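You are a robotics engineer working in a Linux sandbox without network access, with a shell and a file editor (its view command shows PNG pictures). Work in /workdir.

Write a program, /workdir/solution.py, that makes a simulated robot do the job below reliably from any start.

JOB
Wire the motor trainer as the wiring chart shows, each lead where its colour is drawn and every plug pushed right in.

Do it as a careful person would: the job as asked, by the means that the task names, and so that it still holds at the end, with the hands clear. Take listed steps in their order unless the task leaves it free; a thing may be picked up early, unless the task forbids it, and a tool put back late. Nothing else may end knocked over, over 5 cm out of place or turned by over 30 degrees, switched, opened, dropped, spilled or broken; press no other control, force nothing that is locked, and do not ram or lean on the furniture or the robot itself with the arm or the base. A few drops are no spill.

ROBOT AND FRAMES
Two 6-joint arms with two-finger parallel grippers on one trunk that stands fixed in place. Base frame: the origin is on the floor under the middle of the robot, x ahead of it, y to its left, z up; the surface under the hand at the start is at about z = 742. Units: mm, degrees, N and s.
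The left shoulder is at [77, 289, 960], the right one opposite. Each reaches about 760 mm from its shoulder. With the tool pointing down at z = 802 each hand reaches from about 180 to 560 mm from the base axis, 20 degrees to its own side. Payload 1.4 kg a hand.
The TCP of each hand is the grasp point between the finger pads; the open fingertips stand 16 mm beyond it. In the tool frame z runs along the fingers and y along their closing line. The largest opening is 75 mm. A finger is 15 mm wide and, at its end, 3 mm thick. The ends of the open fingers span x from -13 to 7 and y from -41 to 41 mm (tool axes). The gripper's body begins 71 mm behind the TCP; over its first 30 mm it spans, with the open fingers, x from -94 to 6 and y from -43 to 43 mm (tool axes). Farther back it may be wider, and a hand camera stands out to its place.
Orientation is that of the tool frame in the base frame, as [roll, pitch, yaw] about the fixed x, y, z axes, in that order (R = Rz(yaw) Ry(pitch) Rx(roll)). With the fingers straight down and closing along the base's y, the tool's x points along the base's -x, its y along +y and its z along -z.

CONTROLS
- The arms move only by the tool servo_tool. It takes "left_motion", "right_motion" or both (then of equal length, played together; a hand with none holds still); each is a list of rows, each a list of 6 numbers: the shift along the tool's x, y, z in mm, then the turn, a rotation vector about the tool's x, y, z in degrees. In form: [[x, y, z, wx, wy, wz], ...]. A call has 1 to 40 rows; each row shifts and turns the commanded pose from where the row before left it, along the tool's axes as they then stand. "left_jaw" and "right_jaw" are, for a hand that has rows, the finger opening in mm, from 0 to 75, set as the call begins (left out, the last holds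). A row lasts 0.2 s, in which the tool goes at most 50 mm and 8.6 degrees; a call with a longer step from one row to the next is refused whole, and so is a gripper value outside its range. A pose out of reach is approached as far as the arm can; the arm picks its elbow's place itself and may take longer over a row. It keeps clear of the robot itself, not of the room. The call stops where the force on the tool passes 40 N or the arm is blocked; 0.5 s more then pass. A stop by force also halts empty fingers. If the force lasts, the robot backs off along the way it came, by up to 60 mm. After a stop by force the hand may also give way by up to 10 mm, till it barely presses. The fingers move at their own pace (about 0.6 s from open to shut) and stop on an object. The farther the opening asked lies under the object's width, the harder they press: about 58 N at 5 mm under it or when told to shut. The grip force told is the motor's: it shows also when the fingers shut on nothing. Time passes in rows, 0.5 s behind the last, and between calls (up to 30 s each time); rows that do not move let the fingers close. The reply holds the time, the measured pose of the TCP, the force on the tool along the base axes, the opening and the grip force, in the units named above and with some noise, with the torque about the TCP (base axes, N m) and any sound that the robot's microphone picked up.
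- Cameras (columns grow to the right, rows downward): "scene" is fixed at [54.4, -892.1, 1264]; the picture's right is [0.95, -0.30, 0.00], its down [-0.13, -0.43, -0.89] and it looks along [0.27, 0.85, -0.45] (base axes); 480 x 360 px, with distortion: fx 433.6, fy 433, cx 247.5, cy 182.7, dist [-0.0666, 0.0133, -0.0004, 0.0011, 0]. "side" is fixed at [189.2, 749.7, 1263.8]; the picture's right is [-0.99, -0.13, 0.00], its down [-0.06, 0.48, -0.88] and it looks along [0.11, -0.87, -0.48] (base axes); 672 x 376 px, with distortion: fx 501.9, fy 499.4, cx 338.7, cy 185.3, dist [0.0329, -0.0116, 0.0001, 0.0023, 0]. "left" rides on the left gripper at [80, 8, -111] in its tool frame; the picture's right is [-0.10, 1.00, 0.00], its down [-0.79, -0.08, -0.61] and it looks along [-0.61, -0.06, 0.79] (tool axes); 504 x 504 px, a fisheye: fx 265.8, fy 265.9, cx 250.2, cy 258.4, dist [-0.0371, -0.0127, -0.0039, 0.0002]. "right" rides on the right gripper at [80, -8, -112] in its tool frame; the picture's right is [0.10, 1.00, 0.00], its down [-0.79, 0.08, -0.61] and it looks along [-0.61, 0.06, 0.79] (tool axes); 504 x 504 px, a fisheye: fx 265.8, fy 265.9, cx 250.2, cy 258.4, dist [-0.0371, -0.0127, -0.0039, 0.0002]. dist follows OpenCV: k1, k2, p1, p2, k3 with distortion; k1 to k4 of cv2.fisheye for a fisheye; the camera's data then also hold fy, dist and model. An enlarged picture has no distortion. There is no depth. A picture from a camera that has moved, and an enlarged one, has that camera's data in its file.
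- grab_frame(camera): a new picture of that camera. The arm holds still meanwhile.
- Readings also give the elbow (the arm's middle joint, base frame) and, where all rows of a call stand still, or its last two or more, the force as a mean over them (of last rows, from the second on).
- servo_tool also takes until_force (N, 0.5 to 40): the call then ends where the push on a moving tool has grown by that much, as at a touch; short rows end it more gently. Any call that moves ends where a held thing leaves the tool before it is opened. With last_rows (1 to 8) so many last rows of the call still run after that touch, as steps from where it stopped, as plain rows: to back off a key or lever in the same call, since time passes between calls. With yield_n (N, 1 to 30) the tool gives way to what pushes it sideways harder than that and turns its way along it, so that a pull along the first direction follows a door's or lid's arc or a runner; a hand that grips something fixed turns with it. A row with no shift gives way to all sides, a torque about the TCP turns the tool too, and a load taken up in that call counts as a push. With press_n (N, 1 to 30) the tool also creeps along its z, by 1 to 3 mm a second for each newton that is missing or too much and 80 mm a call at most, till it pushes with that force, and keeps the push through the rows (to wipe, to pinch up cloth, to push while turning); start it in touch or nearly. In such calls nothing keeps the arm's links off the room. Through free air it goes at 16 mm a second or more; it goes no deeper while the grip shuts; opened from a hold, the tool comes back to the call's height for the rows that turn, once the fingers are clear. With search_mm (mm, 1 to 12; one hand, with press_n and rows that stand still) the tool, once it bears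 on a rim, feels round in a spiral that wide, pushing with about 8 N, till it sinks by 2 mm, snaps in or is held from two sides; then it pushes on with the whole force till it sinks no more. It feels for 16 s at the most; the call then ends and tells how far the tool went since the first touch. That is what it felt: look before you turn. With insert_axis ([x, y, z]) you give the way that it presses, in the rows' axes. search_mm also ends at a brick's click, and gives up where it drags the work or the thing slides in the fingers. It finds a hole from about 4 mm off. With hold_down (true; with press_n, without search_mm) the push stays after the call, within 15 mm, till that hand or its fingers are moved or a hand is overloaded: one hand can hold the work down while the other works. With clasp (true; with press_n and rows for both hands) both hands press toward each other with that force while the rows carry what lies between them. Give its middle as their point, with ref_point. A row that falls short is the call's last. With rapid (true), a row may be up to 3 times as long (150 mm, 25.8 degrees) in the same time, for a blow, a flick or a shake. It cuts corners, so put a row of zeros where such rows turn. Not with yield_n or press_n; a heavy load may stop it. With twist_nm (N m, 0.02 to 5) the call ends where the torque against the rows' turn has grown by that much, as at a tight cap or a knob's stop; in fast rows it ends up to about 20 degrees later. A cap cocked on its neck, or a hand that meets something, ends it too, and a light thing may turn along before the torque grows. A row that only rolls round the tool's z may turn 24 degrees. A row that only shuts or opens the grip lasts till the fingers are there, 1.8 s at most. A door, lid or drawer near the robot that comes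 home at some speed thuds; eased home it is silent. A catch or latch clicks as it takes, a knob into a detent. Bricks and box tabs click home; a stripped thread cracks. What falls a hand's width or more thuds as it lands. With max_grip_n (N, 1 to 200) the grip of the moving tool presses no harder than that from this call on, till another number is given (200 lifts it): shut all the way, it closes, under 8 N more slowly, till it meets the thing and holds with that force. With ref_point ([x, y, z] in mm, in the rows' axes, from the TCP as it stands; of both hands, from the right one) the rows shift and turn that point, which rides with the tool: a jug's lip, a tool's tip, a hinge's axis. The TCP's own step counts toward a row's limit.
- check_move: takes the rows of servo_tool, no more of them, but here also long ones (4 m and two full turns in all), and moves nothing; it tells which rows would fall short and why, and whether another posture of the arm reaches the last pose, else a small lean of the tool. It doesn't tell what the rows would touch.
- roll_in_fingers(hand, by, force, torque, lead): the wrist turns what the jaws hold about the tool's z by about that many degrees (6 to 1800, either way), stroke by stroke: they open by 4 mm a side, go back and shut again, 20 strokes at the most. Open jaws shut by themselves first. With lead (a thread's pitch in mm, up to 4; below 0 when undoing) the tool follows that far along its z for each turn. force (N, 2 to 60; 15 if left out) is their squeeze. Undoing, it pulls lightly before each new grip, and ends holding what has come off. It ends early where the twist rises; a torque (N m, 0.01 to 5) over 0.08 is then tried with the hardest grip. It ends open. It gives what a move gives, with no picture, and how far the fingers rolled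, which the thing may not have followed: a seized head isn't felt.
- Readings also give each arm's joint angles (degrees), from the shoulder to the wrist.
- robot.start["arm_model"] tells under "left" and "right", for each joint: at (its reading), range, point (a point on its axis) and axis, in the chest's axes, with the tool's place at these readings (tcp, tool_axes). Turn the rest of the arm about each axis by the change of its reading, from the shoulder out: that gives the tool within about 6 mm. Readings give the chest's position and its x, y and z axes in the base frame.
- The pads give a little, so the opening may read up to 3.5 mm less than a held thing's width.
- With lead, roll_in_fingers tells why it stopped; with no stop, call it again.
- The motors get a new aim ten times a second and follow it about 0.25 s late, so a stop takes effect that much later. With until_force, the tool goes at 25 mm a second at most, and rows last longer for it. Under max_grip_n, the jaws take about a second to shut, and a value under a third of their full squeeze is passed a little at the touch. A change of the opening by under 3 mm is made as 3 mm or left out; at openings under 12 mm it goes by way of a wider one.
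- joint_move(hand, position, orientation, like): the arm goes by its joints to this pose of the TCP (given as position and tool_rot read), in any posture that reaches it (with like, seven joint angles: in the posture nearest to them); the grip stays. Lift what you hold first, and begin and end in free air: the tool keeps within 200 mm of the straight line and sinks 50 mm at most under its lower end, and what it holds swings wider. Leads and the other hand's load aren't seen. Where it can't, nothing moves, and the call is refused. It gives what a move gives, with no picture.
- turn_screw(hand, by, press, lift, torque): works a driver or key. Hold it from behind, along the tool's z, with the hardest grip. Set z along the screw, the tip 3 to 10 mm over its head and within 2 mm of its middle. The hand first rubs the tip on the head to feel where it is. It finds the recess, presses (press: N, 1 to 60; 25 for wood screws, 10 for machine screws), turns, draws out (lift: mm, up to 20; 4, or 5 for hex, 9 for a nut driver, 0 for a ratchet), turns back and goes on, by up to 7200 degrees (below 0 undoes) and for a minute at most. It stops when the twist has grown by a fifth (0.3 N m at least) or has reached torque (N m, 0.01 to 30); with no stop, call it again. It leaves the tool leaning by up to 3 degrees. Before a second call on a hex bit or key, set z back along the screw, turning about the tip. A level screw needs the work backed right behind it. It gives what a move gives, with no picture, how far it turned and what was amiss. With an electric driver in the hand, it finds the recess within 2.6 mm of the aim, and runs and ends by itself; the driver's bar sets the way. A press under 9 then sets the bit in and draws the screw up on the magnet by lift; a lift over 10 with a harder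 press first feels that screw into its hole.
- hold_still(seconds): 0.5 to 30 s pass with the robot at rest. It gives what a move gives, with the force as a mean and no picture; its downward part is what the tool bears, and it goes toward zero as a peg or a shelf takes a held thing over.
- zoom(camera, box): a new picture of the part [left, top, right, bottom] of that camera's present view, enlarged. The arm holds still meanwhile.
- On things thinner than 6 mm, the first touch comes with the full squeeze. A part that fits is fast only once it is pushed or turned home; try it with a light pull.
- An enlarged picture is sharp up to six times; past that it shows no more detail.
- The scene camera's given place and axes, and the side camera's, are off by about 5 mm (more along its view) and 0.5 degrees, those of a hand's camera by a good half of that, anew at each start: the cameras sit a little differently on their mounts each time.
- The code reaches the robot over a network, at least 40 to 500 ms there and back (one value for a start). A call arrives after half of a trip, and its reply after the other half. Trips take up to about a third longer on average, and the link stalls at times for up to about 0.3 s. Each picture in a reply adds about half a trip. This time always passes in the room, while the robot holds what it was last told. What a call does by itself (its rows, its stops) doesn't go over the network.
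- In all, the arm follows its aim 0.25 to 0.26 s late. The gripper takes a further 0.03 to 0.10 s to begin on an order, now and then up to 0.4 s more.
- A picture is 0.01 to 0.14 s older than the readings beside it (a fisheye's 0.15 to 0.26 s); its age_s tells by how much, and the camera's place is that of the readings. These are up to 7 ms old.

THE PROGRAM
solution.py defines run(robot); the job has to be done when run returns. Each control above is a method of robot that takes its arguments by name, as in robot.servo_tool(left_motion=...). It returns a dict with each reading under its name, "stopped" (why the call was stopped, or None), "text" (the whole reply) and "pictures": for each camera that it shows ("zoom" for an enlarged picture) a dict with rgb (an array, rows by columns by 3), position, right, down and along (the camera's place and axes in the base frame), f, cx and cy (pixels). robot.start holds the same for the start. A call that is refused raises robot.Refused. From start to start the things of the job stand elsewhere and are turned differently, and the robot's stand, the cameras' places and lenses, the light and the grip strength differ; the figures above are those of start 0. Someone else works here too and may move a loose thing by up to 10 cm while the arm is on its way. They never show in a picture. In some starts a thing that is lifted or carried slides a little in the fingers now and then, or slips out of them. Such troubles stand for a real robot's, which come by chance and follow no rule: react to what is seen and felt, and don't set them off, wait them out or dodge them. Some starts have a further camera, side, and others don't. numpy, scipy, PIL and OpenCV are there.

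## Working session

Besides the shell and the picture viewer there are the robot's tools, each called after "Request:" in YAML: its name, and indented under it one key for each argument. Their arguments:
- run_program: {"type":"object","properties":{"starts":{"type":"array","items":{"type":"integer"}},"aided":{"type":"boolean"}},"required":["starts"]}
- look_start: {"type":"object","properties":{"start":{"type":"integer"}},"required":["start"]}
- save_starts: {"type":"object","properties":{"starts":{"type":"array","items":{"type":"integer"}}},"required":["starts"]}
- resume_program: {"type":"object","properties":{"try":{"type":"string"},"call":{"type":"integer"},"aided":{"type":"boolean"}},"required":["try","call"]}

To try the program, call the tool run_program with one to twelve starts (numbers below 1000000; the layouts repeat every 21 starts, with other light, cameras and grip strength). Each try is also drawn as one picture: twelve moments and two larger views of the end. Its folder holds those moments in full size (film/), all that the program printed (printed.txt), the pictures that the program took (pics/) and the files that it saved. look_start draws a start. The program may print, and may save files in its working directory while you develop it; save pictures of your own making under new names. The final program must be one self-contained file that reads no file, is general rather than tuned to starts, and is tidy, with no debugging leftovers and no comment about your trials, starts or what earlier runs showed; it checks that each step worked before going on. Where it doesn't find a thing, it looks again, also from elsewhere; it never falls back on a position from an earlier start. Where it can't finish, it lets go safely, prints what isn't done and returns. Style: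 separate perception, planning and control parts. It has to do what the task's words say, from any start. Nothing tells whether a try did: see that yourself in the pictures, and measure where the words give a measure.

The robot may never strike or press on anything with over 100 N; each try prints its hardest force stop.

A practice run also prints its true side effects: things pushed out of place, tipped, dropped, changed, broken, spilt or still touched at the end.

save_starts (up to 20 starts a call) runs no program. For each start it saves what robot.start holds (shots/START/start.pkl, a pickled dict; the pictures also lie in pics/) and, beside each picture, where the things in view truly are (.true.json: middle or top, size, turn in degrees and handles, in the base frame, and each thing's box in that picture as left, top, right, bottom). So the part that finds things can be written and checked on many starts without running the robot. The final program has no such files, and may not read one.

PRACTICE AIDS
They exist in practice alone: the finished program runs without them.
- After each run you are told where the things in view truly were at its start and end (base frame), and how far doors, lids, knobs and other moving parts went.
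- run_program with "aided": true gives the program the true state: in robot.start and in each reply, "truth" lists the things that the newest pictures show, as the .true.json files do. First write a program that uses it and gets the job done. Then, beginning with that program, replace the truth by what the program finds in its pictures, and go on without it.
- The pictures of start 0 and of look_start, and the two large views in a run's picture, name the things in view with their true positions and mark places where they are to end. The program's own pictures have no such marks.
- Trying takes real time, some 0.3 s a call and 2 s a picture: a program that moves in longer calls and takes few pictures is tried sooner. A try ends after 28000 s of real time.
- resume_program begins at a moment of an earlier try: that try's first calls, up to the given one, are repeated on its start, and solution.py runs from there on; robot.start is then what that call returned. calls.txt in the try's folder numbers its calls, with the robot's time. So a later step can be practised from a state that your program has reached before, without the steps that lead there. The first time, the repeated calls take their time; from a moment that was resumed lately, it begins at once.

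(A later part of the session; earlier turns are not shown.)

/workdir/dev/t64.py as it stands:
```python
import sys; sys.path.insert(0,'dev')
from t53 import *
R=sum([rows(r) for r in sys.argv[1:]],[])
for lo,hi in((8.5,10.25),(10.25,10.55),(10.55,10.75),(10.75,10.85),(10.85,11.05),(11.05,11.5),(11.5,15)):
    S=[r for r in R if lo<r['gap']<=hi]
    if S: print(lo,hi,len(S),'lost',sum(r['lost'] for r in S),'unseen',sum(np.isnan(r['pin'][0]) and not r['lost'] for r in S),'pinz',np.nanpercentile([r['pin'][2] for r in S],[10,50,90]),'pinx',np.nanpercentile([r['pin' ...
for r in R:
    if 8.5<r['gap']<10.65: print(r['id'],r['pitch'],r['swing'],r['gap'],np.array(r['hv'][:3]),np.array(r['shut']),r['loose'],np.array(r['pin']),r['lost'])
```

Request:
run_program:
  starts: [147,148,149,150,151,152,153,154,155,156,157,158]
  aided: true

```text
start 147: the program ran to its end; ended at 1336 s after 778 calls; force stops 1, the hardest at 40 N; side effects: none; picture: runs/038_start147/film.png
truly, at the start (base frame, mm): red patch lead middle [292.0, 246.0, 745.0]; red plug middle [250.0, 156.0, 748.0], turned 162.0 degrees; red plug middle [290.0, 151.0, 748.0], turned 164.0 degrees; black patch lead middle [350.0, 220.0, 745.0]; black plug middle [329.0, 126.0, 748.0], turned -4.0 degrees; black plug middle [371.0, 125.0, 748.0], turned 2.0 degrees; yellow patch lead middle [534.0, 247.0, 745.0]; yellow plug middle [467.0, 177.0, 748.0], turned -29.0 degrees; yellow plug middle [503.0, 155.0, 748.0], turned -29.0 degrees; green patch lead middle [274.0, -375.0, 745.0]; green plug middle [234.0, -287.0, 748.0], turned -169.0 degrees; green plug middle [275.0, -278.0, 748.0], turned 13.0 degrees; blue patch lead middle [358.0, -416.0, 745.0]; blue plug middle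 [352.0, -319.0, 748.0], turned -9.0 degrees; blue plug middle [393.0, -326.0, 748.0], turned 170.0 degrees; orange patch lead middle [425.0, -369.0, 745.0]
truly, at the end (base frame, mm): red patch lead middle [391.0, -7.0, 834.0]; red plug middle [414.0, 48.0, 803.0], turned 30.0 degrees; red plug middle [435.0, -46.0, 803.0], turned -102.0 degrees; black patch lead middle [394.0, -52.0, 825.0]; black plug middle [391.0, -50.0, 803.0], turned 96.0 degrees; black plug middle [418.0, 8.0, 803.0], turned -146.0 degrees; yellow patch lead middle [310.0, 15.0, 826.0]; yellow plug middle [331.0, -55.0, 803.0], turned -171.0 degrees; yellow plug middle [323.0, 40.0, 803.0], turned -75.0 degrees; green patch lead middle [303.0, -27.0, 829.0]; green plug middle [326.0, 0.0, 803.0], turned -175.0 degrees; green plug middle [335.0, -101.0, 803.0], turned -36.0 degrees; blue patch lead middle [366.0, -87.0, 855.0]; blue plug middle [341.0, -157.0, 803.0], turned -133.0 degrees; blue plug middle [439.0, -92.0, 803.0], turned 138.0 degrees; orange patch lead middle [364.0, -138.0, 825.0]

start 148: the program ran to its end; ended at 1609 s after 818 calls; force stops 0; side effects: none; picture: runs/038_start148/film.png
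truly, at the start (base frame, mm): red patch lead middle [196.0, 220.0, 745.0]; red plug middle [195.0, 122.0, 748.0], turned 12.0 degrees; red plug middle [236.0, 131.0, 748.0], turned 12.0 degrees; black patch lead middle [311.0, 227.0, 745.0]; black plug middle [274.0, 138.0, 748.0], turned -8.0 degrees; black plug middle [315.0, 130.0, 748.0], turned 166.0 degrees; yellow patch lead middle [461.0, 249.0, 745.0]; yellow plug middle [430.0, 157.0, 748.0], turned -5.0 degrees; yellow plug middle [471.0, 153.0, 748.0], turned -4.0 degrees; green patch lead middle [226.0, -417.0, 745.0]; green plug middle [210.0, -321.0, 748.0], turned 176.0 degrees; green plug middle [252.0, -324.0, 748.0], turned -3.0 degrees; blue patch lead middle [289.0, -407.0, 745.0]; blue plug middle [286.0, -310.0, 748.0], turned -10.0 degrees; blue plug middle [328.0, -318.0, 748.0], turned 169.0 degrees; orange patch lead middle [418.0, -384.0, 745.0]
truly, at the end (base frame, mm): red patch lead middle [411.0, -13.0, 831.0]; red plug middle [385.0, -66.0, 803.0], turned 137.0 degrees; red plug middle [387.0, 30.0, 803.0], turned 27.0 degrees; black patch lead middle [355.0, 5.0, 825.0]; black plug middle [342.0, -60.0, 803.0], turned -167.0 degrees; black plug middle [382.0, -9.0, 803.0], turned -8.0 degrees; yellow patch lead middle [331.0, 14.0, 847.0]; yellow plug middle [282.0, -51.0, 803.0], turned 156.0 degrees; yellow plug middle [296.0, 44.0, 803.0], turned -160.0 degrees; green patch lead middle [293.0, -32.0, 855.0]; green plug middle [291.0, 4.0, 803.0], turned -70.0 degrees; green plug middle [276.0, -97.0, 803.0], turned -36.0 degrees; blue patch lead middle [331.0, -87.0, 848.0]; blue plug middle [379.0, -112.0, 803.0], turned -61.0 degrees; blue plug middle [268.0, -152.0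, 803.0], turned -31.0 degrees; orange patch lead middle [311.0, -164.0, 884.0]

start 149: the program ran to its end; ended at 2470 s after 1264 calls; force stops 0; side effects: mt console was pushed out of place; picture: runs/038_start149/film.png
truly, at the start (base frame, mm): red patch lead middle [311.0, 361.0, 745.0]; red plug middle [314.0, 264.0, 748.0], turned 15.0 degrees; red plug middle [354.0, 274.0, 748.0], turned 15.0 degrees; black patch lead middle [442.0, 322.0, 745.0]; black plug middle [418.0, 228.0, 748.0], turned 0.0 degrees; black plug middle [460.0, 227.0, 748.0], turned 174.0 degrees; yellow patch lead middle [507.0, 318.0, 745.0]; yellow plug middle [509.0, 221.0, 748.0], turned 15.0 degrees; yellow plug middle [550.0, 231.0, 748.0], turned 15.0 degrees; green patch lead middle [335.0, -299.0, 745.0]; green plug middle [296.0, -210.0, 748.0], turned -170.0 degrees; green plug middle [337.0, -203.0, 748.0], turned 12.0 degrees; blue patch lead middle [401.0, -311.0, 745.0]; blue plug middle [381.0, -216.0, 748.0], turned 0.0 degrees; blue plug middle [423.0, -216.0, 748.0], turned 179.0 degrees; orange patch lead middle [491.0, -317.0, 745.0]
truly, at the end (base frame, mm): red patch lead middle [376.0, -60.0, 836.0]; red plug middle [317.0, -84.0, 803.0], turned -11.0 degrees; red plug middle [410.0, -110.0, 803.0], turned 2.0 degrees; black patch lead middle [403.0, -166.0, 845.0]; black plug middle [354.0, -99.0, 803.0], turned 98.0 degrees; black plug middle [393.0, -151.0, 805.0], turned 99.0 degrees; yellow patch lead middle [320.0, -215.0, 830.0]; yellow plug middle [370.0, -206.0, 803.0], turned 69.0 degrees; yellow plug middle [281.0, -168.0, 803.0], turned -1.0 degrees; green patch lead middle [346.0, -173.0, 818.0]; green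 plug middle [318.0, -184.0, 803.0], turned 66.0 degrees; green plug middle [412.0, -224.0, 803.0], turned 42.0 degrees; blue patch lead middle [464.0, -183.0, 837.0]; blue plug middle [463.0, -246.0, 803.0], turned 43.0 degrees; blue plug middle [452.0, -128.0, 803.0], turned -135.0 degrees; orange patch lead middle [409.0, -244.0, 839.0]

start 150: the program ran to its end; ended at 1489 s after 774 calls; force stops 2, the hardest at 42 N; side effects: none; picture: runs/038_start150/film.png
truly, at the start (base frame, mm): red patch lead middle [320.0, 318.0, 745.0]; red plug middle [308.0, 222.0, 748.0], turned 6.0 degrees; red plug middle [349.0, 226.0, 748.0], turned 6.0 degrees; black patch lead middle [421.0, 268.0, 745.0]; black plug middle [388.0, 177.0, 748.0], turned -6.0 degrees; black plug middle [429.0, 172.0, 748.0], turned 169.0 degrees; yellow patch lead middle [545.0, 288.0, 745.0]; yellow plug middle [499.0, 203.0, 748.0], turned -14.0 degrees; yellow plug middle [539.0, 192.0, 748.0], turned -14.0 degrees; green patch lead middle [377.0, -335.0, 746.0]; green plug middle [316.0, -252.0, 748.0], turned 25.0 degrees; green plug middle [359.0, -247.0, 748.0], turned 28.0 degrees; blue patch lead middle [429.0, -326.0, 746.0]; blue plug middle [400.0, -241.0, 748.0], turned -140.0 degrees; blue plug middle [438.0, -222.0, 748.0], turned -175.0 degrees; orange patch lead middle [515.0, -321.0, 745.0]
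truly, at the end (base frame, mm): red patch lead middle [458.0, 11.0, 824.0]; red plug middle [457.0, -7.0, 803.0], turned 1.0 degrees; red plug middle [452.0, 90.0, 803.0], turned -136.0 degrees; black patch lead middle [432.0, 1.0, 852.0]; black plug middle [413.0, -4.0, 803.0], turned -88.0 degrees; black plug middle [449.0, 50.0, 803.0], turned -31.0 degrees; yellow patch lead middle [325.0, 46.0, 831.0]; yellow plug middle [353.0, 0.0, 803.0], turned 113.0 degrees; yellow plug middle [360.0, 96.0, 803.0], turned -85.0 degrees; green patch lead middle [318.0, 17.0, 848.0]; green plug middle [350.0, -46.0, 803.0], turned -166.0 degrees; green plug middle [357.0, 56.0, 803.0], turned -94.0 degrees; blue patch lead middle [389.0, -112.0, 837.0]; blue plug middle [346.0, -101.0, 803.0], turned 143.0 degrees; blue plug middle [454.0, -53.0, 803.0], turned 146.0 degrees; orange patch lead middle [391.0, -135.0, 847.0]

start 151: the program ran to its end; ended at 1540 s after 912 calls; force stops 0; side effects: none; picture: runs/038_start151/film.png
truly, at the start (base frame, mm): red patch lead middle [311.0, 260.0, 745.0]; red plug middle [293.0, 164.0, 748.0], turned 3.0 degrees; red plug middle [335.0, 166.0, 748.0], turned 3.0 degrees; black patch lead middle [448.0, 215.0, 745.0]; black plug middle [405.0, 128.0, 748.0], turned -12.0 degrees; black plug middle [446.0, 118.0, 748.0], turned 163.0 degrees; yellow patch lead middle [525.0, 263.0, 745.0]; yellow plug middle [507.0, 167.0, 748.0], turned 3.0 degrees; yellow plug middle [549.0, 169.0, 748.0], turned 4.0 degrees; green patch lead middle [366.0, -404.0, 746.0]; green plug middle [322.0, -316.0, 748.0], turned 16.0 degrees; green plug middle [355.0, -312.0, 748.0], turned 18.0 degrees; blue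 patch lead middle [415.0, -380.0, 747.0]; blue plug middle [400.0, -286.0, 748.0], turned -1.0 degrees; blue plug middle [441.0, -285.0, 748.0], turned -5.0 degrees; orange patch lead middle [523.0, -422.0, 745.0]
truly, at the end (base frame, mm): red patch lead middle [442.0, 9.0, 837.0]; red plug middle [466.0, -53.0, 803.0], turned 137.0 degrees; red plug middle [461.0, 44.0, 803.0], turned -136.0 degrees; black patch lead middle [427.0, -40.0, 840.0]; black plug middle [422.0, -49.0, 803.0], turned 144.0 degrees; black plug middle [458.0, 4.0, 803.0], turned 2.0 degrees; yellow patch lead middle [322.0, 1.0, 853.0]; yellow plug middle [362.0, -45.0, 803.0], turned -90.0 degrees; yellow plug middle [369.0, 50.0, 803.0], turned -78.0 degrees; green patch lead middle [358.0, -53.0, 842.0]; green plug middle [359.0, -91.0, 803.0], turned 132.0 degrees; green plug middle [366.0, 11.0, 803.0], turned -35.0 degrees; blue patch lead middle [389.0, -88.0, 831.0]; blue plug middle [463.0, -98.0, 803.0], turned -9.0 degrees; blue plug middle [355.0, -147.0, 803.0], turned -107.0 degrees; orange patch lead middle [399.0, -178.0, 865.0]

start 152: the program ran to its end; ended at 1372 s after 700 calls; force stops 0; side effects: none; picture: runs/038_start152/film.png
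truly, at the start (base frame, mm): red patch lead middle [413.0, 271.0, 745.0]; red plug middle [416.0, 174.0, 748.0], turned 15.0 degrees; red plug middle [456.0, 184.0, 748.0], turned 15.0 degrees; black patch lead middle [527.0, 280.0, 745.0]; black plug middle [507.0, 186.0, 748.0], turned 2.0 degrees; black plug middle [549.0, 186.0, 748.0], turned 176.0 degrees; yellow patch lead middle [699.0, 265.0, 745.0]; yellow plug middle [665.0, 174.0, 748.0], turned -6.0 degrees; yellow plug middle [706.0, 168.0, 748.0], turned -6.0 degrees; green patch lead middle [457.0, -347.0, 747.0]; green plug middle [422.0, -255.0, 748.0], turned -170.0 degrees; green plug middle [462.0, -252.0, 748.0], turned -173.0 degrees; blue patch lead middle [508.0, -361.0, 746.0]; blue plug middle [497.0, -266.0, 748.0], turned 177.0 degrees; blue plug middle [539.0, -269.0, 748.0], turned 173.0 degrees; orange patch lead middle [605.0, -366.0, 745.0]
truly, at the end (base frame, mm): red patch lead middle [575.0, 26.0, 829.0]; red plug middle [529.0, 74.0, 803.0], turned -98.0 degrees; red plug middle [543.0, -21.0, 803.0], turned -76.0 degrees; black patch lead middle [522.0, -31.0, 839.0]; black plug middle [499.0, -22.0, 803.0], turned -115.0 degrees; black plug middle [530.0, 34.0, 803.0], turned -33.0 degrees; yellow patch lead middle [406.0, 15.0, 835.0]; yellow plug middle [437.0, 73.0, 803.0], turned -15.0 degrees; yellow plug middle [439.0, -23.0, 803.0], turned -68.0 degrees; green patch lead middle [448.0, 11.0, 834.0]; green plug middle [440.0, -69.0, 803.0], turned 178.0 degrees; green plug middle [438.0, 33.0, 803.0], turned 162.0 degrees; blue patch lead middle [507.0, -127.0, 829.0]; blue plug middle [441.0, -125.0, 803.0], turned -73.0 degrees; blue plug middle [544.0,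 -67.0, 803.0], turned 138.0 degrees; orange patch lead middle [471.0, -136.0, 885.0]

start 153: the program ran to its end; ended at 2259 s after 1057 calls; force stops 0; side effects: none; picture: runs/038_start153/film.png
truly, at the start (base frame, mm): red patch lead middle [325.0, 331.0, 745.0]; red plug middle [326.0, 234.0, 748.0], turned 14.0 degrees; red plug middle [367.0, 243.0, 748.0], turned 14.0 degrees; black patch lead middle [442.0, 333.0, 745.0]; black plug middle [408.0, 243.0, 748.0], turned -6.0 degrees; black plug middle [450.0, 237.0, 748.0], turned 168.0 degrees; yellow patch lead middle [557.0, 331.0, 745.0]; yellow plug middle [517.0, 242.0, 748.0], turned -10.0 degrees; yellow plug middle [558.0, 234.0, 748.0], turned -10.0 degrees; green patch lead middle [389.0, -275.0, 746.0]; green plug middle [317.0, -211.0, 748.0], turned 36.0 degrees; green plug middle [350.0, -186.0, 748.0], turned 36.0 degrees; blue patch lead middle [415.0, -285.0, 746.0]; blue plug middle [404.0, -188.0, 748.0], turned -175.0 degrees; blue plug middle [447.0, -194.0, 748.0], turned 174.0 degrees; orange patch lead middle [501.0, -320.0, 745.0]
truly, at the end (base frame, mm): red patch lead middle [450.0, 81.0, 824.0]; red plug middle [480.0, 132.0, 803.0], turned 58.0 degrees; red plug middle [482.0, 36.0, 803.0], turned -117.0 degrees; black patch lead middle [463.0, 113.0, 828.0]; black plug middle [438.0, 40.0, 803.0], turned 174.0 degrees; black plug middle [476.0, 93.0, 803.0], turned -138.0 degrees; yellow patch lead middle [344.0, 89.0, 844.0]; yellow plug middle [379.0, 46.0, 803.0], turned -109.0 degrees; yellow plug middle [388.0, 142.0, 803.0], turned -70.0 degrees; green patch lead middle [392.0, -178.0, 754.0]; green plug middle [421.0, -220.0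, 751.0], turned 61.0 degrees; green plug middle [343.0, -168.0, 748.0], turned 49.0 degrees; blue patch lead middle [383.0, -114.0, 801.0]; blue plug middle [368.0, -55.0, 803.0], turned 68.0 degrees; blue plug middle [332.0, -141.0, 756.0], turned 165.0 degrees; orange patch lead middle [501.0, -320.0, 745.0]

start 154: the program ran to its end; ended at 1425 s after 726 calls; force stops 0; side effects: none; picture: runs/038_start154/film.png
truly, at the start (base frame, mm): red patch lead middle [258.0, 338.0, 745.0]; red plug middle [235.0, 244.0, 748.0], turned -1.0 degrees; red plug middle [277.0, 243.0, 748.0], turned -1.0 degrees; black patch lead middle [361.0, 355.0, 745.0]; black plug middle [345.0, 260.0, 748.0], turned 5.0 degrees; black plug middle [386.0, 262.0, 748.0], turned 179.0 degrees; yellow patch lead middle [503.0, 325.0, 745.0]; yellow plug middle [468.0, 234.0, 748.0], turned -7.0 degrees; yellow plug middle [509.0, 228.0, 748.0], turned -7.0 degrees; green patch lead middle [312.0, -320.0, 745.0]; green plug middle [272.0, -232.0, 748.0], turned -169.0 degrees; green plug middle [313.0, -223.0, 748.0], turned 13.0 degrees; blue patch lead middle [401.0, -288.0, 745.0]; blue plug middle [361.0, -199.0, 748.0], turned 12.0 degrees; blue plug middle [402.0, -191.0, 748.0], turned -169.0 degrees; orange patch lead middle [479.0, -286.0, 745.0]
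truly, at the end (base frame, mm): red patch lead middle [366.0, 87.0, 819.0]; red plug middle [409.0, 42.0, 803.0], turned -83.0 degrees; red plug middle [397.0, 138.0, 803.0], turned -50.0 degrees; black patch lead middle [362.0, 30.0, 825.0]; black plug middle [365.0, 42.0, 803.0], turned 114.0 degrees; black plug middle [396.0, 98.0, 803.0], turned -149.0 degrees; yellow patch lead middle [326.0, 112.0, 835.0]; yellow plug middle [305.0, 42.0, 803.0], turned 174.0 degrees; yellow plug middle [304.0, 138.0, 803.0], turned -1.0 degrees; green patch lead middle [270.0, 68.0, 860.0]; green plug middle [305.0, -4.0, 803.0], turned -28.0 degrees; green plug middle [305.0, 98.0, 803.0], turned -123.0 degrees; blue patch lead middle [365.0, 2.0, 842.0]; blue plug middle [409.0, -4.0, 803.0], turned -42.0 degrees; blue plug middle [305.0, -60.0, 803.0], turned -135.0 degrees; orange patch lead middle [366.0, -77.0, 873.0]

start 155: the program ran to its end; ended at 1380 s after 758 calls; force stops 0; side effects: none; picture: runs/038_start155/film.png
truly, at the start (base frame, mm): red patch lead middle [248.0, 224.0, 745.0]; red plug middle [217.0, 132.0, 748.0], turned -5.0 degrees; red plug middle [259.0, 128.0, 748.0], turned -6.0 degrees; black patch lead middle [307.0, 225.0, 745.0]; black plug middle [299.0, 129.0, 748.0], turned 9.0 degrees; black plug middle [341.0, 135.0, 748.0], turned -176.0 degrees; yellow patch lead middle [431.0, 244.0, 745.0]; yellow plug middle [419.0, 147.0, 748.0], turned 7.0 degrees; yellow plug middle [460.0, 151.0, 748.0], turned 7.0 degrees; green patch lead middle [249.0, -383.0, 745.0]; green plug middle [226.0, -288.0, 748.0], turned 180.0 degrees; green plug middle [268.0, -288.0, 748.0], turned 2.0 degrees; blue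 patch lead middle [339.0, -406.0, 745.0]; blue plug middle [319.0, -311.0, 748.0], turned 0.0 degrees; blue plug middle [361.0, -311.0, 748.0], turned 179.0 degrees; orange patch lead middle [400.0, -369.0, 745.0]
truly, at the end (base frame, mm): red patch lead middle [410.0, -8.0, 820.0]; red plug middle [366.0, 43.0, 803.0], turned -141.0 degrees; red plug middle [382.0, -53.0, 803.0], turned -102.0 degrees; black patch lead middle [335.0, -33.0, 867.0]; black plug middle [338.0, -54.0, 803.0], turned -97.0 degrees; black plug middle [368.0, 3.0, 803.0], turned -141.0 degrees; yellow patch lead middle [284.0, 5.0, 823.0]; yellow plug middle [279.0, -58.0, 803.0], turned 134.0 degrees; yellow plug middle [274.0, 38.0, 803.0], turned 7.0 degrees; green patch lead middle [285.0, -57.0, 825.0]; green plug middle [281.0, -104.0, 803.0], turned 142.0 degrees; green plug middle [276.0, -2.0, 803.0], turned 143.0 degrees; blue patch lead middle [324.0, -110.0, 833.0]; blue plug middle [385.0, -98.0, 803.0], turned 54.0 degrees; blue plug middle [284.0, -160.0, 803.0], turned -137.0 degrees; orange patch lead middle [295.0, -109.0, 834.0]

start 156: the program ran to its end; ended at 1283 s after 704 calls; force stops 0; side effects: none; picture: runs/038_start156/film.png
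truly, at the start (base frame, mm): red patch lead middle [462.0, 220.0, 745.0]; red plug middle [427.0, 129.0, 748.0], turned -8.0 degrees; red plug middle [468.0, 123.0, 748.0], turned -8.0 degrees; black patch lead middle [541.0, 231.0, 745.0]; black plug middle [508.0, 140.0, 748.0], turned -6.0 degrees; black plug middle [550.0, 135.0, 748.0], turned 169.0 degrees; yellow patch lead middle [684.0, 214.0, 745.0]; yellow plug middle [653.0, 122.0, 748.0], turned -4.0 degrees; yellow plug middle [695.0, 118.0, 748.0], turned -4.0 degrees; green patch lead middle [459.0, -378.0, 745.0]; green plug middle [397.0, -303.0, 748.0], turned -157.0 degrees; green plug middle [435.0, -284.0, 748.0], turned 29.0 degrees; blue patch lead middle [540.0, -423.0, 746.0]; blue plug middle [519.0, -327.0, 748.0], turned 0.0 degrees; blue plug middle [561.0, -329.0, 748.0], turned -1.0 degrees; orange patch lead middle [580.0, -384.0, 745.0]
truly, at the end (base frame, mm): red patch lead middle [494.0, -19.0, 827.0]; red plug middle [523.0, 37.0, 803.0], turned 14.0 degrees; red plug middle [540.0, -58.0, 803.0], turned -5.0 degrees; black patch lead middle [477.0, -39.0, 841.0]; black plug middle [496.0, -60.0, 803.0], turned -136.0 degrees; black plug middle [525.0, -3.0, 803.0], turned 18.0 degrees; yellow patch lead middle [684.0, 214.0, 745.0]; yellow plug middle [653.0, 122.0, 748.0], turned -4.0 degrees; yellow plug middle [695.0, 118.0, 748.0], turned -4.0 degrees; green patch lead middle [395.0, -57.0, 832.0]; green plug middle [439.0, -110.0, 803.0], turned 16.0 degrees; green plug middle [433.0, -8.0, 803.0], turned 78.0 degrees; blue patch lead middle [466.0, -99.0, 865.0]; blue plug middle [442.0, -165.0, 803.0], turned -140.0 degrees; blue plug middle [543.0, -104.0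, 803.0], turned 161.0 degrees; orange patch lead middle [482.0, -193.0, 839.0]

start 157: the program ran to its end; ended at 1641 s after 927 calls; force stops 0; side effects: none; picture: runs/038_start157/film.png
truly, at the start (base frame, mm): red patch lead middle [323.0, 354.0, 746.0]; red plug middle [270.0, 272.0, 748.0], turned 160.0 degrees; red plug middle [303.0, 263.0, 748.0], turned 156.0 degrees; black patch lead middle [372.0, 319.0, 746.0]; black plug middle [358.0, 225.0, 748.0], turned 3.0 degrees; black plug middle [399.0, 225.0, 748.0], turned 3.0 degrees; yellow patch lead middle [491.0, 323.0, 745.0]; yellow plug middle [453.0, 234.0, 748.0], turned -9.0 degrees; yellow plug middle [494.0, 227.0, 748.0], turned -9.0 degrees; green patch lead middle [304.0, -280.0, 745.0]; green plug middle [278.0, -187.0, 748.0], turned -178.0 degrees; green plug middle [320.0, -185.0, 748.0], turned 4.0 degrees; blue patch lead middle [392.0, -315.0, 745.0]; blue plug middle [358.0, -224.0, 748.0], turned 8.0 degrees; blue plug middle [399.0, -219.0, 748.0], turned -173.0 degrees; orange patch lead middle [506.0, -150.0, 745.0]
truly, at the end (base frame, mm): red patch lead middle [371.0, 142.0, 830.0]; red plug middle [369.0, 166.0, 804.0], turned -128.0 degrees; red plug middle [385.0, 71.0, 803.0], turned 116.0 degrees; black patch lead middle [234.0, 34.0, 793.0]; black plug middle [331.0, 1.0, 798.0], turned -142.0 degrees; black plug middle [259.0, 31.0, 798.0], turned -10.0 degrees; yellow patch lead middle [318.0, 128.0, 839.0]; yellow plug middle [281.0, 66.0, 803.0], turned 150.0 degrees; yellow plug middle [277.0, 162.0, 803.0], turned -120.0 degrees; green patch lead middle [322.0, 53.0, 860.0]; green plug middle [283.0, 20.0, 803.0],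 turned -22.0 degrees; green plug middle [279.0, 122.0, 803.0], turned -34.0 degrees; blue patch lead middle [340.0, -10.0, 885.0]; blue plug middle [387.0, 25.0, 803.0], turned 58.0 degrees; blue plug middle [286.0, -36.0, 803.0], turned -124.0 degrees; orange patch lead middle [506.0, -150.0, 745.0]

start 158: the program ran to its end; ended at 2046 s after 1120 calls; force stops 0; side effects: none; picture: runs/038_start158/film.png
truly, at the start (base frame, mm): red patch lead middle [403.0, 345.0, 746.0]; red plug middle [342.0, 263.0, 748.0], turned 152.0 degrees; red plug middle [383.0, 256.0, 748.0], turned 151.0 degrees; black patch lead middle [456.0, 359.0, 746.0]; black plug middle [428.0, 269.0, 748.0], turned -3.0 degrees; black plug middle [465.0, 262.0, 748.0], turned -8.0 degrees; yellow patch lead middle [657.0, 314.0, 745.0]; yellow plug middle [601.0, 237.0, 748.0], turned -24.0 degrees; yellow plug middle [638.0, 218.0, 748.0], turned 146.0 degrees; green patch lead middle [362.0, -312.0, 745.0]; green plug middle [343.0, -217.0, 748.0], turned 177.0 degrees; green plug middle [385.0, -218.0, 748.0], turned -1.0 degrees; blue patch lead middle [497.0, -293.0, 745.0]; blue plug middle [445.0, -212.0, 748.0], turned 21.0 degrees; blue plug middle [484.0, -197.0, 748.0], turned -160.0 degrees; orange patch lead middle [599.0, -305.0, 745.0]
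truly, at the end (base frame, mm): red patch lead middle [552.0, 59.0, 825.0]; red plug middle [527.0, 127.0, 803.0], turned -13.0 degrees; red plug middle [533.0, 30.0, 803.0], turned -159.0 degrees; black patch lead middle [476.0, 24.0, 826.0]; black plug middle [525.0, 87.0, 803.0], turned -28.0 degrees; black plug middle [489.0, 33.0, 803.0], turned 128.0 degrees; yellow patch lead middle [409.0, 88.0, 833.0]; yellow plug middle [436.0, 133.0, 803.0], turned -138.0 degrees; yellow plug middle [429.0, 37.0, 803.0], turned -68.0 degrees; green patch lead middle [442.0, 70.0, 829.0]; green plug middle [433.0, 93.0, 803.0], turned -9.0 degrees; green plug middle [426.0, -8.0, 803.0], turned -36.0 degrees; blue patch lead middle [481.0, -62.0, 857.0]; blue plug middle [530.0, -16.0, 803.0], turned -10.0 degrees; blue plug middle [422.0, -65.0, 803.0], turned -158.0 degrees; orange patch lead middle [419.0, -35.0, 837.0]
```

```bash
cd /workdir; ./sm 038 | sed -E 's/ h-?[0-9]+ S/ S/g; s/\|[a-z]{3}@[0-9]+ S/S/g; s/<[0-9]+ REVIEW \{\}>//g' | cut -c1-1100
```

```text
## 038_start147 |red@25 h22? S0 |red@74 h6 S4 S1 |bla@168 <183 !! plug isn't between fingers> S6 |yel@231 <245 stop the held thing left th> <247 !! plug isn't between fingers> |yel@249 <265 !! plug isn't between fingers> |yel@267 <286 stop the held thing left th> <286 !! plug isn't between fingers> |yel@289 h25 M M S2 |yel@360 <364 !! yellow plug can't be reached> <375 HEARD pop> TOW S2 |yel@399 h12 M S8 S9(None) |gre@507 h8 S3 |blu@557 h13 <595 stop the force on the tool > S10 |blu@600 MOVED[-2.1 1.9 -1.2] 1 S5 S11 |ora@685 <709 !! plug isn't between fingers> S7  <778 END real 2598 cpu 108>
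## 038_start148 |red@25 h34 S0 |red@73 <77 !! red plug can't be reached> <89 HEARD pop> TOW h21? h20? S0 S4 S1 S6 S2 |yel@299 <323 !! no loose yellow plug is in sig> <333 REVIEW {8: [(None, False), (None, Fals> <344 HEARD pop> TOW h20? S2 S8 S9 S3(None) S10 |blu@551 <566 !! plug isn't between fingers> S5(1.65)  S11 |ora@658 <682 !! no loose orange plug is in sig> <691 REVIEW {7: [(None, False), (None, Fals> <703 HEARD pop> TOW S11 |ora@729 TURN S7  <818 END real 3066 cpu 102>
## 038_start149 S0 |red@73 h8 S4 S1 S6 S2 S8 S9 |gre@369 h29 M M S3 S10 |blu@487 h9? h17? h16? S5 S11 |ora@580 <599 !! orange plug can't be reached> <609 HEARD pop> TOW h21 M S11 |ora@643 <669 HEARD pop> MOVED[ 20.5 -12.3 9.7] 1 h37 S7 <718 REVIEW {11: [(None, False), (None, Fal> |ora@718 <743 !! no loose orange plug is in sig> <753 REVIEW {11: [(None, False), (None, Fal> <762 HEARD pop> TOW <764 stop the force on the tool > <764 !! arm met something on its way> |ora@769 <811 !! no loose orange plug is in sig> <818 REVIEW {7: [], 11: []}> |ora@818 <857 !! no loose orange plug is in sig> <864 REVIEW {7: [], 11: []}> |ora@864 <903 !! no loose orange plug is in sig> <910 REVIEW {7: [], 11: []}> |ora@910 <949 !! no loose orange plug is in sig> <956 REVIEW {7: [], 11: []}> |ora@956 <1005 !! no loose orange plug is in si> <1012 REVIEW {7: [], 11: []}> |ora@1012 <1059 !! no loose orange plug is in si> <1066 REVIEW {7: [], 11: []}> <1081 REVIEW {0: [], 4: [], 1: [], 6: [], 2> |ora@1081 <1122 !! no loose orange plug is in si> <1129 REVIEW {7: [], 11: []}> |ora@1129 <1168 !! no loose orange pl
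## 038_start150 S0 S4 |bla@115 h27? h16? h14? S1 |bla@165 h25 M S6 S2 S8 |gre@329 h12? S9 S3 |blu@418 h17? h19? S10 |blu@465 <494 !! no loose blue plug is in sight> <504 REVIEW {5: [(None, False), (None, Fals> <515 HEARD pop> TOW h22 <525 !! arm is held back> |blu@530 h20? S10 |blu@577 <591 stop the force on the tool > <593 !! plug isn't between fingers> |blu@595 <613 stop the force on the tool > h28 S5 |ora@646 TOW S11 |ora@694 h-13? h-5? S7 <773 REVIEW {0: [], 4: [], 1: [], 6: [], 2:> <774 END real 2984 cpu 117>
## 038_start151 S0(None) |red@69 h-7? h-26? h24? h-7? h8? h-2? h-7? h-25? <149 !! pin doesn't find its socket> |red@154 <170 !! plug isn't where it was seen> <181 HEARD pop> TOW h19 M M M S0 |red@239 h19 S4 S1 |bla@341 h19 h0 h14 h15 S6 S2 |yel@461 h16? h17? h17? S8 S9 |gre@557 h4 h21? h28? h7? UNPLUG h7 h6? h7? M S3 |blu@659 h11 M S10 |blu@723 h11 S5(None) S11(None) |ora@816 h-2 h5 MOVED[-15.3 11.2 -7. ] 1 h7 M S7  <912 END real 3632 cpu 109>
## 038_start152 S0 |red@74 h5? h5? h78? <106 !! plug can't be made out in fing> |red@111 h26 h27 M S4 |bla@169 h21? h20 M S1 |bla@228 h17 h26 S6 |yel@289 TOW S2 S8 S9 |gre@427 h21 M S3 S10 S5 |ora@570 TOW S11 |ora@618 h34 M S7(None) MOVED[-15.2 -11. -6.2] 2  <700 END real 2677 cpu 77>
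## 038_start153 |red@25 h21? h19 M S0 S4 S1 |bla@176 <209 !! no loose black plug is in sigh> <219 REVIEW {6: [(None, False), (None, Fals> <231 HEARD pop> TOW S1(None) S6 S2 |yel@352 h26? h26 M S8 S9 |gre@455 h10 <489 stop the force on the tool > <489 !! arm met something on its way> |gre@494 <501 !! green plug can't be reached> <511 HEARD pop> TOW S9 |gre@536 <560 !! no loose green plug is in sigh> <569 REVIEW {3: [(None, False), (None, Fals> <581 HEARD pop> TOW <583 stop the force on the tool > <583 !! arm met something on its way> S9 |gre@632 <658 !! no loose green plug is in sigh> <667 REVIEW {3: [(None, False), (None, Fals> <678 HEARD pop> TOW S9 |gre@703 <727 !! no loose green plug is in sigh> <736 REVIEW {3: [(None, False), (None, Fals> <749 HEARD pop> TOW h15 <761 !! arm is held back> |blu@766 h30? h28 M M M S10 |blu@845 <853 !! arm is held back> |blu@853 <857 !! blue plug can't be reached> <868 HEARD pop> TOW h21 M M S10 |blu@914 <929 !! plug isn't between fingers> |blu@931 h-16? h-14? h-24? h-33? h-16? h-34? h-16? h-33? <1006 !! pin doesn't find its socket> <1023 HEARD pop> 
## 038_start154 S0 |red@69 <80 !! red plug can't be reached> <92 HEARD pop> TOW S0(None) S4 S1(None) |bla@202 h13 MOVED[-3.8 -1.7 -0.4] 8 S6 S2 |yel@293 <317 !! no loose yellow plug is in sig> <327 REVIEW {8: [(None, False), (None, Fals> <341 HEARD pop> TOW MOVED[ 3.2 1.4 -0.8] 1 h20? h21? S2 S8 S9 |gre@462 h14? h24? h23 M S3 S10 S5 |ora@610 TOW h15? S11 S7 <725 REVIEW {7: [(None, True)]}> <726 END real 2653 cpu 92>
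## 038_start155 S0 |red@68 h23 M S4 S1 |bla@166 TURN S6 S2 |yel@272 <299 !! no loose yellow plug is in sig> <309 REVIEW {8: [(None, False), (None, Fals> <319 HEARD pop> TOW S2 S8 |gre@387 h17? h17? S9 |gre@433 <447 !! green plug can't be reached> <457 HEARD pop> TOW S9 S3 S10 |blu@571 h12 S5 |ora@617 <622 !! orange plug can't be reached> |ora@622 TOW h16? h14? S11 |ora@673 h-11? h-19? h-10? h15? h14? S7(None)  <758 END real 2923 cpu 121>
## 038_start156 |red@25 h22 M S0 |red@79 h24 h32 h36? S4 S1 |bla@188 h21 h36 h39 M S6 |yel@265 <270 !! yellow plug can't be reached> |yel@270 <274 !! yellow plug can't be reached> |yel@274 <278 !! yellow plug can't be reached> |yel@278 <282 !! yellow plug can't be reached> |yel@282 <286 !! yellow plug can't be reached> |yel@286 <290 !! yellow plug can't be reached> |yel@290 <294 !! yellow plug can't be reached> S9 S3 S10 |blu@446 h12 S5 S11 |ora@547 <571 !! no loose orange plug is in sig> <581 REVIEW {7: [(None, False), (None, Fals> <591 HEARD pop> TOW h19? h20? S11 S7  |yel@684 <688 !! yellow plug can't be reached> |yel@688 <692 !! yellow plug can't be reached> |yel@692 <696 !! yellow plug can't be reached> |yel@696 <700 !! yellow plug can't be reached> |yel@700 ... <704 END real 2481 cpu 229>
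## 038_start157 S0(None) |red@72 <93 stop the held thing left th> <93 !! plug isn't between fingers> S4 |bla@143 h34? h20? S1 |bla@194 <204 !! black plug can't be reached> <215 HEARD pop> TOW <217 stop the force on the tool > <217 !! arm met something on its way> |bla@222 MOVED[-4.7 19.4 3.9] 1 <269 !! no loose black plug is in sigh> <280 REVIEW {1: [(None, False), (None, Fals> |bla@280 <303 !! plug isn't between fingers> |bla@305 <350 !! plug isn't between fingers> |bla@352 <408 !! no loose black plug is in sigh> <419 REVIEW {1: [(None, False), (None, Fals> |bla@419 <469 !! no loose black plug is in sigh> <480 REVIEW {1: [(None, False), (None, Fals> S2 |yel@523 <547 !! no loose yellow plug is in sig> <557 REVIEW {8: [(None, False), (None, Fals> <570 HEARD pop> TOW MOVED[ 1.4 1.7 -1.1] 0 S2 |yel@595 h-17? h-15? h-14? h-15? h-14? h-15? h3? h-15? <669 !! pin doesn't find its socket> S8 S9 |gre@764 h12 M S3(None) S10 S5 |ora@914 <919 !! orange plug can't be reached> |ora@919 <923 !! orange plug can't be reached> |ora@923 ... <927 END real 3021 cpu 233>
## 038_start158 |red@25 h15 M MOVED[ 5.6 -1.6 0. ] 1 M <80 !! arm is held back> |red@85 MOVED[-7.3 0.6 -0.1] 8 h18? S0 |red@136 h35 M M UNPLUG h30 M M M S4 |bla@272 h23? S1 |bla@318 h16? h-14? h15? h15? h16? <368 !! plug can't be made out in fing> |bla@373 h11 h21 MOVED[ 3.2 -3.1 0. ] 9 h22? h21? <424 !! plug can't be made out in fing> <439 HEARD pop> TOW S1 |bla@463 h20 h20? h19? <497 !! plug can't be made out in fing> |bla@502 h15 h21 h24? h18? S6 |yel@575 TOW <613 stop the held thing left th> <615 !! plug isn't between fingers> |yel@618 h21 M <657 !! arm is held back> S2 S8 |gre@748 h15? S9 |gre@797 <801 !! green plug can't be reached> <813 HEARD pop> TOW S9 S3 S10 |blu@928 <957 !! no wall is in reach> S5 S11 S7(None)  <1120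 END real 4126 cpu 144>
```

```bash
cd /workdir; python3 dev/t53.py 036 038 2>/dev/null; python3 dev/t64.py 038 2>/dev/null | cut -c1-120; grep -h REGRIP runs/038*/log.txt | tr '\n' ';'; ./gs 038 '!!plug isn' | cut -c1-150
```

```text
036 157
 fwd p<12  n 73 lost 1 miss 0 gap [10.8 10.8] pinx [-4.9 -2.9 -0.8] pinz [-12.7  -9.4  -5.6] hvx [-2.7  0.4  2.4] z 750.0
 fwd 12-30 n 41 lost 8 miss 3 gap [10.5 10.8] pinx [-6.1 -3.7 -1.2] pinz [-13.3 -10.1  -1.8] hvx [0.  2.4 3.7] z 756.0
 fwd>30    n 12 lost 4 miss 4 gap [10.8 10.9] pinx [-5.7 -3.9 -1.3] pinz [-9.2 -6.5 -2. ] hvx [-1.1  0.4  2.5] z 764.0
 back<12   n 15 lost 3 miss 1 gap [10.8 10.8] pinx [-1.6  1.   2.7] pinz [-10.5  -9.6  -6.9] hvx [-2.1 -0.8 -0. ] z 750.0
 back>12   n 16 lost 3 miss 3 gap [10.8 10.9] pinx [-0.7  2.4  6.5] pinz [-9.2 -6.9 -2.6] hvx [-2.1 -0.1  2.7] z 755.5
038 162
 fwd p<12  n 90 lost 7 miss 5 gap [10.8 11.1] pinx [-4.8 -2.8 -0.8] pinz [-12.2  -8.9  -6.4] hvx [-1.8  0.2  2.8] z 750.0
 fwd 12-30 n 25 lost 0 miss 2 gap [10.7 11.2] pinx [-4.8 -2.2  0. ] pinz [-13.5  -6.   -0.2] hvx [-1.5  1.5  3.5] z 756.0
 fwd>30    n 20 lost 4 miss 3 gap [10.8 11.2] pinx [-7.5 -3.5 -1. ] pinz [-7.4 -4.5  1.1] hvx [-1.4  0.4  2.4] z 768.0
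 back<12   n 17 lost 1 miss 0 gap [10.8 10.9] pinx [-0.9  1.4  4.3] pinz [-12.1  -8.1  -6.8] hvx [-2.4 -1.  -0.1] z 750.0
 back>12   n 10 lost 1 miss 1 gap [10.7 11.2] pinx [-0.3  2.4  5. ] pinz [-8.8 -6.2 -3.6] hvx [-1.4  1.4  2.7] z 762.0
8.5 10.25 1 lost 0 unseen 0 pinz [-6.1 -6.1 -6.1] pinx [5.2 5.2 5.2]
10.25 10.55 1 lost 0 unseen 1 pinz [nan nan nan] pinx [nan nan nan]
10.55 10.75 9 lost 1 unseen 0 pinz [-13.  -10.8  -9.2] pinx [-4.1 -2.5 -1.2]
10.75 10.85 35 lost 0 unseen 1 pinz [-11.8  -8.7  -6.6] pinx [-4.9 -2.5  1.2]
10.85 11.05 25 lost 1 unseen 0 pinz [-12.8  -8.9  -6. ] pinx [-3.9 -1.9  1.4]
11.05 11.5 80 lost 2 unseen 2 pinz [-12.   -7.1  -2. ] pinx [-5.1 -2.5  1. ]
149@238 5.0 -43.25 10.6 [-0.1  1.2 -2.5] [ 0.6 -0.8 -1.5] 11.5 [ -2.5   0.1 -10. ] 0
149@330 5.0 -48.93 10.6 [ 0.3 -0.1 -0.8] [ 0.   0.1 -1.1] 11.5 [-1.3 -0.3 -9.9] 0
149@540 4.0 -43.79 10.6 [ 0.4 -2.2 -1.1] [-0.2  0.5 -1.4] 11.5 [-1.7 -0.3 -9.2] 0
151@73 24.0 -57.56 10.5 [-2.3  5.5  4.6] [-0.2  1.1 -3.3] 11.9 [nan nan nan] 0
158@146 34.0 83.11 10.1 [ 1.5 -1.7  0.4] [-0.9  1.  -3.1] 11.7 [ 5.2 -0.1 -6.1] 0
158@586 -1.0 -55.24 10.6 [-0.3  0.6  0.1] [ 5.1 -1.8  0.4] 11.3 [nan nan nan] 1
  88   REGRIP [-2.3 -1.2 -7.5] 10.8; 161   REGRIP [-0.8  3.6 -7.5] 10.8;147@168 bla2 l(340,101,762 a-174 p40) j28 sw73 c3.1 f5 hv0.95 dz-2 gap0.0 !!plug isn't between the
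147@231 yel1 l(498,172,750 a-120 p-2) j33 sw-71 c8.4 f-104 hv0.91 dz-4 gap0.0 !!plug isn't between the
147@249 yel1 l(501,169,750 a-112 p4) j36 sw-49 c7.3 f-89 hv0.92 dz-1 gap0.0 !!plug isn't between the
147@267 yel1 l(507,163,749 a-108 p1) j30 sw-49 c8.8 f-100 hv0.90 dz0 gap11.2 P20 !!plug isn't between the
147@685 ora2 r(232,-195,767 a-121 p46) j31 sw-40 c2.9 f-98 hv0.92 dz-3 gap0.0 !!plug isn't between the
148@551 blu2 r(270,-259,768 a-31 p47) j31 sw-42 c2.1 f-45 hv0.93 dz-2 gap0.0 !!plug isn't between the
150@577 blu2 r(307,-173,751 a18 p3) j36 sw-59 c6.8 f40 hv0.87 dz-1 gap0.0 !!plug isn't between the
151@154 red2 l(297,39,756 a-145 p26) j33 sw-51 c4.7 f-159 hv0.32 hv0.24 hv0.51 !!plug isn't where it h19/20 M M M S0(-0.36)
153@914 blu2 r(321,-202,767 a-94 p49) j28 sw-41 c1.4 f-93 hv0.92 dz-2 gap0.0 !!plug isn't between the
157@72 red2 l(315,257,750 a172 p-2) j28 sw85 c3.6 f-7 hv0.91 dz-1 gap10.9 P20 !!plug isn't between the
157@280 bla1 l(434,210,748 a-20 p2) j38 sw-57 c8.4 f9 hv0.36 hv0.52 hv0.29 dz5 gap0.0 !!plug isn't between the
157@305 bla1 l(433,206,748 a-25 p2) j40 sw-46 c13.0 f12 hv0.37 hv0.45 hv0.30 dz6 gap0.0 !!plug isn't between the
158@575 yel1 l(625,227,752 a-118 p-1) j36 sw-55 c7.7 f-95 hv0.34 hv0.39 hv0.00 dz2 gap10.6 P20 !!plug isn't between the
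```

```bash
cd /workdir; ./lg 038_start156 265 271 | grep -E "fits|SETB" | cut -c1-170;  ./lg 036_start135 218 240 | grep -E "fits|grasp|TURN" | cut -c1-170; ./lg 038_start157 914 920 | grep -E "fits|SETB" | cut -c1-170; ./lg 036_start136 571 600 | grep -E "fits|grasp|TURN|TOW" | cut -c1-170; ./hp 4 400 038_start156:267 038_start157:916 038_start157:216 038_start157:224 038_start149:761 038_start149:772 038_start153:580 038_start153:590
```

```text
 270 fits yellow [(([690., 113., 754.]), -90, 8, 0.88), (([651., 117., 752.]), -97, 0, 0.91)]
 270 SETBACK the yellow plug can't be reached
 223 fits yellow [(([653., 121., 749.]), -96, 1, 0.9), (([693., 117., 751.]), -94, 2, 0.91)]
 223 grasp left [652.6 120.7 749.2] jaw 33.6 swing 80.88 cost 8.46 facing -260.56
 919 fits orange [(([471., -58., 751.]), 107, 1, 0.9), (([512., -44., 749.]), 107, 1, 0.89)]
 919 SETBACK the orange plug can't be reached
 574 fits orange []
 576 fits orange []
 578 fits orange []
 582 fits orange [(([472., -58., 752.]), 106, 2, 0.91), (([512., -45., 751.]), 106, 2, 0.92)]
 582 grasp right [471.8 -57.8 751.6] jaw 23.99 swing -65.66 cost 8.77 facing -261.29
 592 TOW [260. 30. 330.] [369.5 -228. 1122. ]
```

View /workdir/v/a.png

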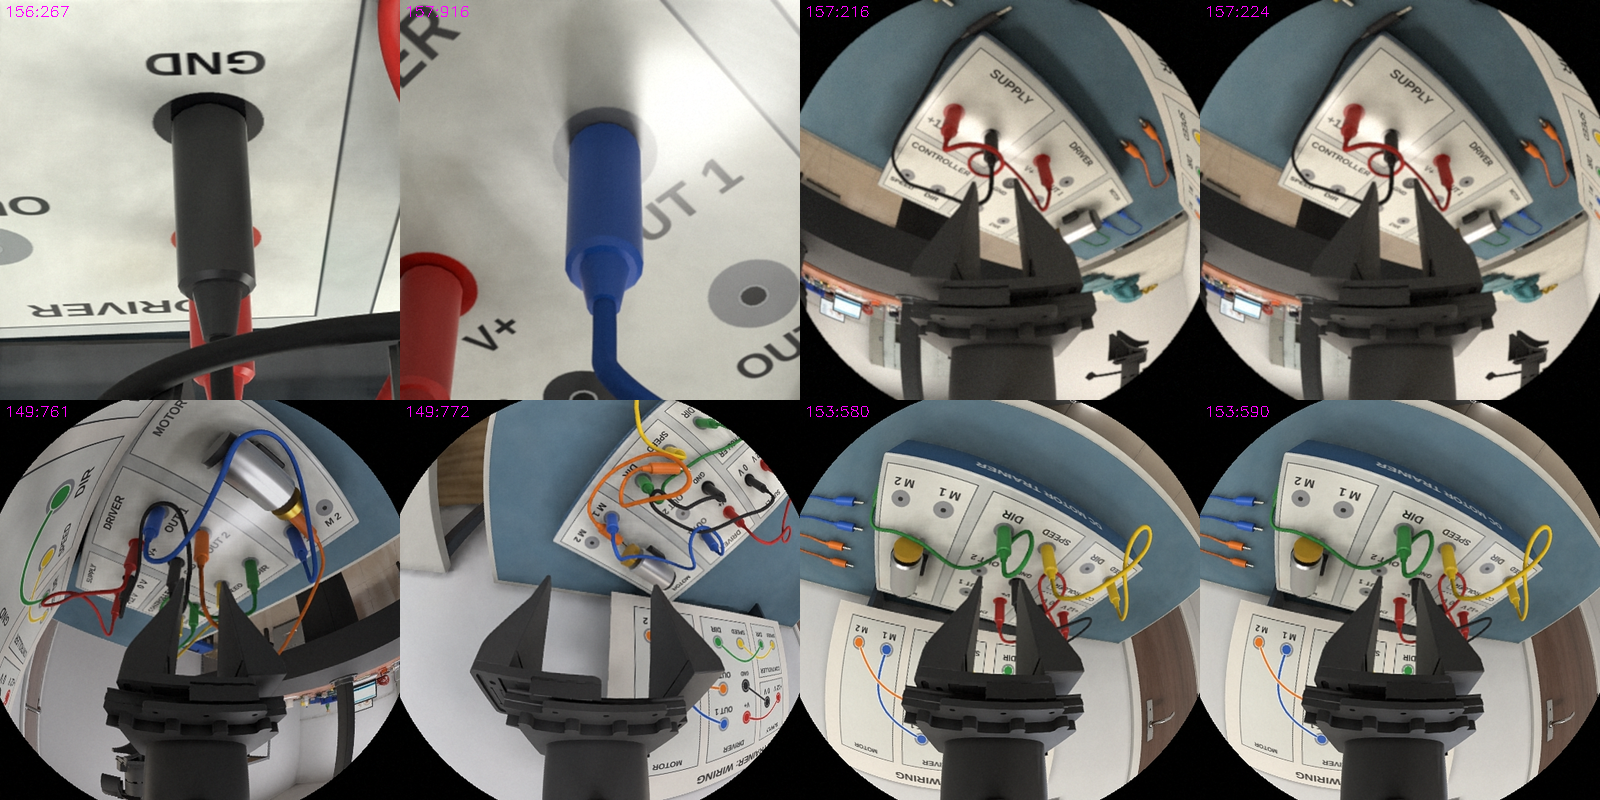

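```bash
cd /workdir; for a in "149 643 700" "151 816 900" "152 618 690"; do set -- $a; echo "## $1"; ./lg 038_start$1 $2 $3 | grep -E "grasp|PIVOT|holds|MOVED|HEARD|SEATED|MISSED|STOP|REVIEW" | sed -E 's/ \{.*//' | cut -c1-110; done
```

```text
## 149
 643 SEATED orange 11 snap True rise 0.13 True []
 647 grasp right [363.6 -214.9 753.7] jaw 28.0 swing 87.0 cost 2.68 facing 28.19
 657 PIVOT 87.0 to 20 [176. 46.6 42.7]
 669 HEARD pop
 671 MOVED [20.5 -12.3 9.7] 1
 672 holds 36.94 for 24.3 facing 126.61 [4.9 -0.3 -6.4] sure 0.97
 675 holds 35.65 for 36.94 facing 103.84 [2.9 -0.2 -5.5] sure 0.99
 691 SEATED orange 7 snap True rise 0.81 True []
## 151
 816 SEATED orange 11 snap True rise None False []
 820 grasp right [461.2 -299.7 754.5] jaw 28.0 swing -49.09 cost 1.06 facing -16.44
 830 PIVOT -49.09 to 20 [180.1 -30. 41. ]
 842 holds -1.97 for 19.49 facing 126.78 [-1.9 -0.3 -9.1] sure 0.98
 842 PIVOT -1.97 to 20 [180.5 0. 42.1]
 854 holds 4.75 for 19.32 facing 126.78 [-2.3 -0.1 -8.9] sure 1.0
 854 PIVOT 4.75 to 20 [180.4 0. 41.9]
 865 MOVED [-15.3 11.2 -7. ] 1
 866 holds 6.91 for 20.63 facing 126.78 [-1.7 -0.3 -9.8] sure 0.98
 875 MISSED [-2.5 0.1 -0.7]
 893 SEATED orange 7 snap True rise 1.06 True []
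## 152
 618 SEATED orange 11 snap True rise 0.09 True []
 627 grasp right [448.6 -241.5 752.5] jaw 28.0 swing -48.92 cost 1.06 facing -39.5
 637 PIVOT -48.92 to 32 [182. -30. 39.3]
 649 holds 33.93 for 34.58 facing 98.58 [-5. 1. -5.5] sure 0.97
 658 MISSED [-0.4 -0. 2.8]
 676 SEATED orange 7 snap True rise None False []
 682 MOVED [-15.2 -11. -6.2] 2
```

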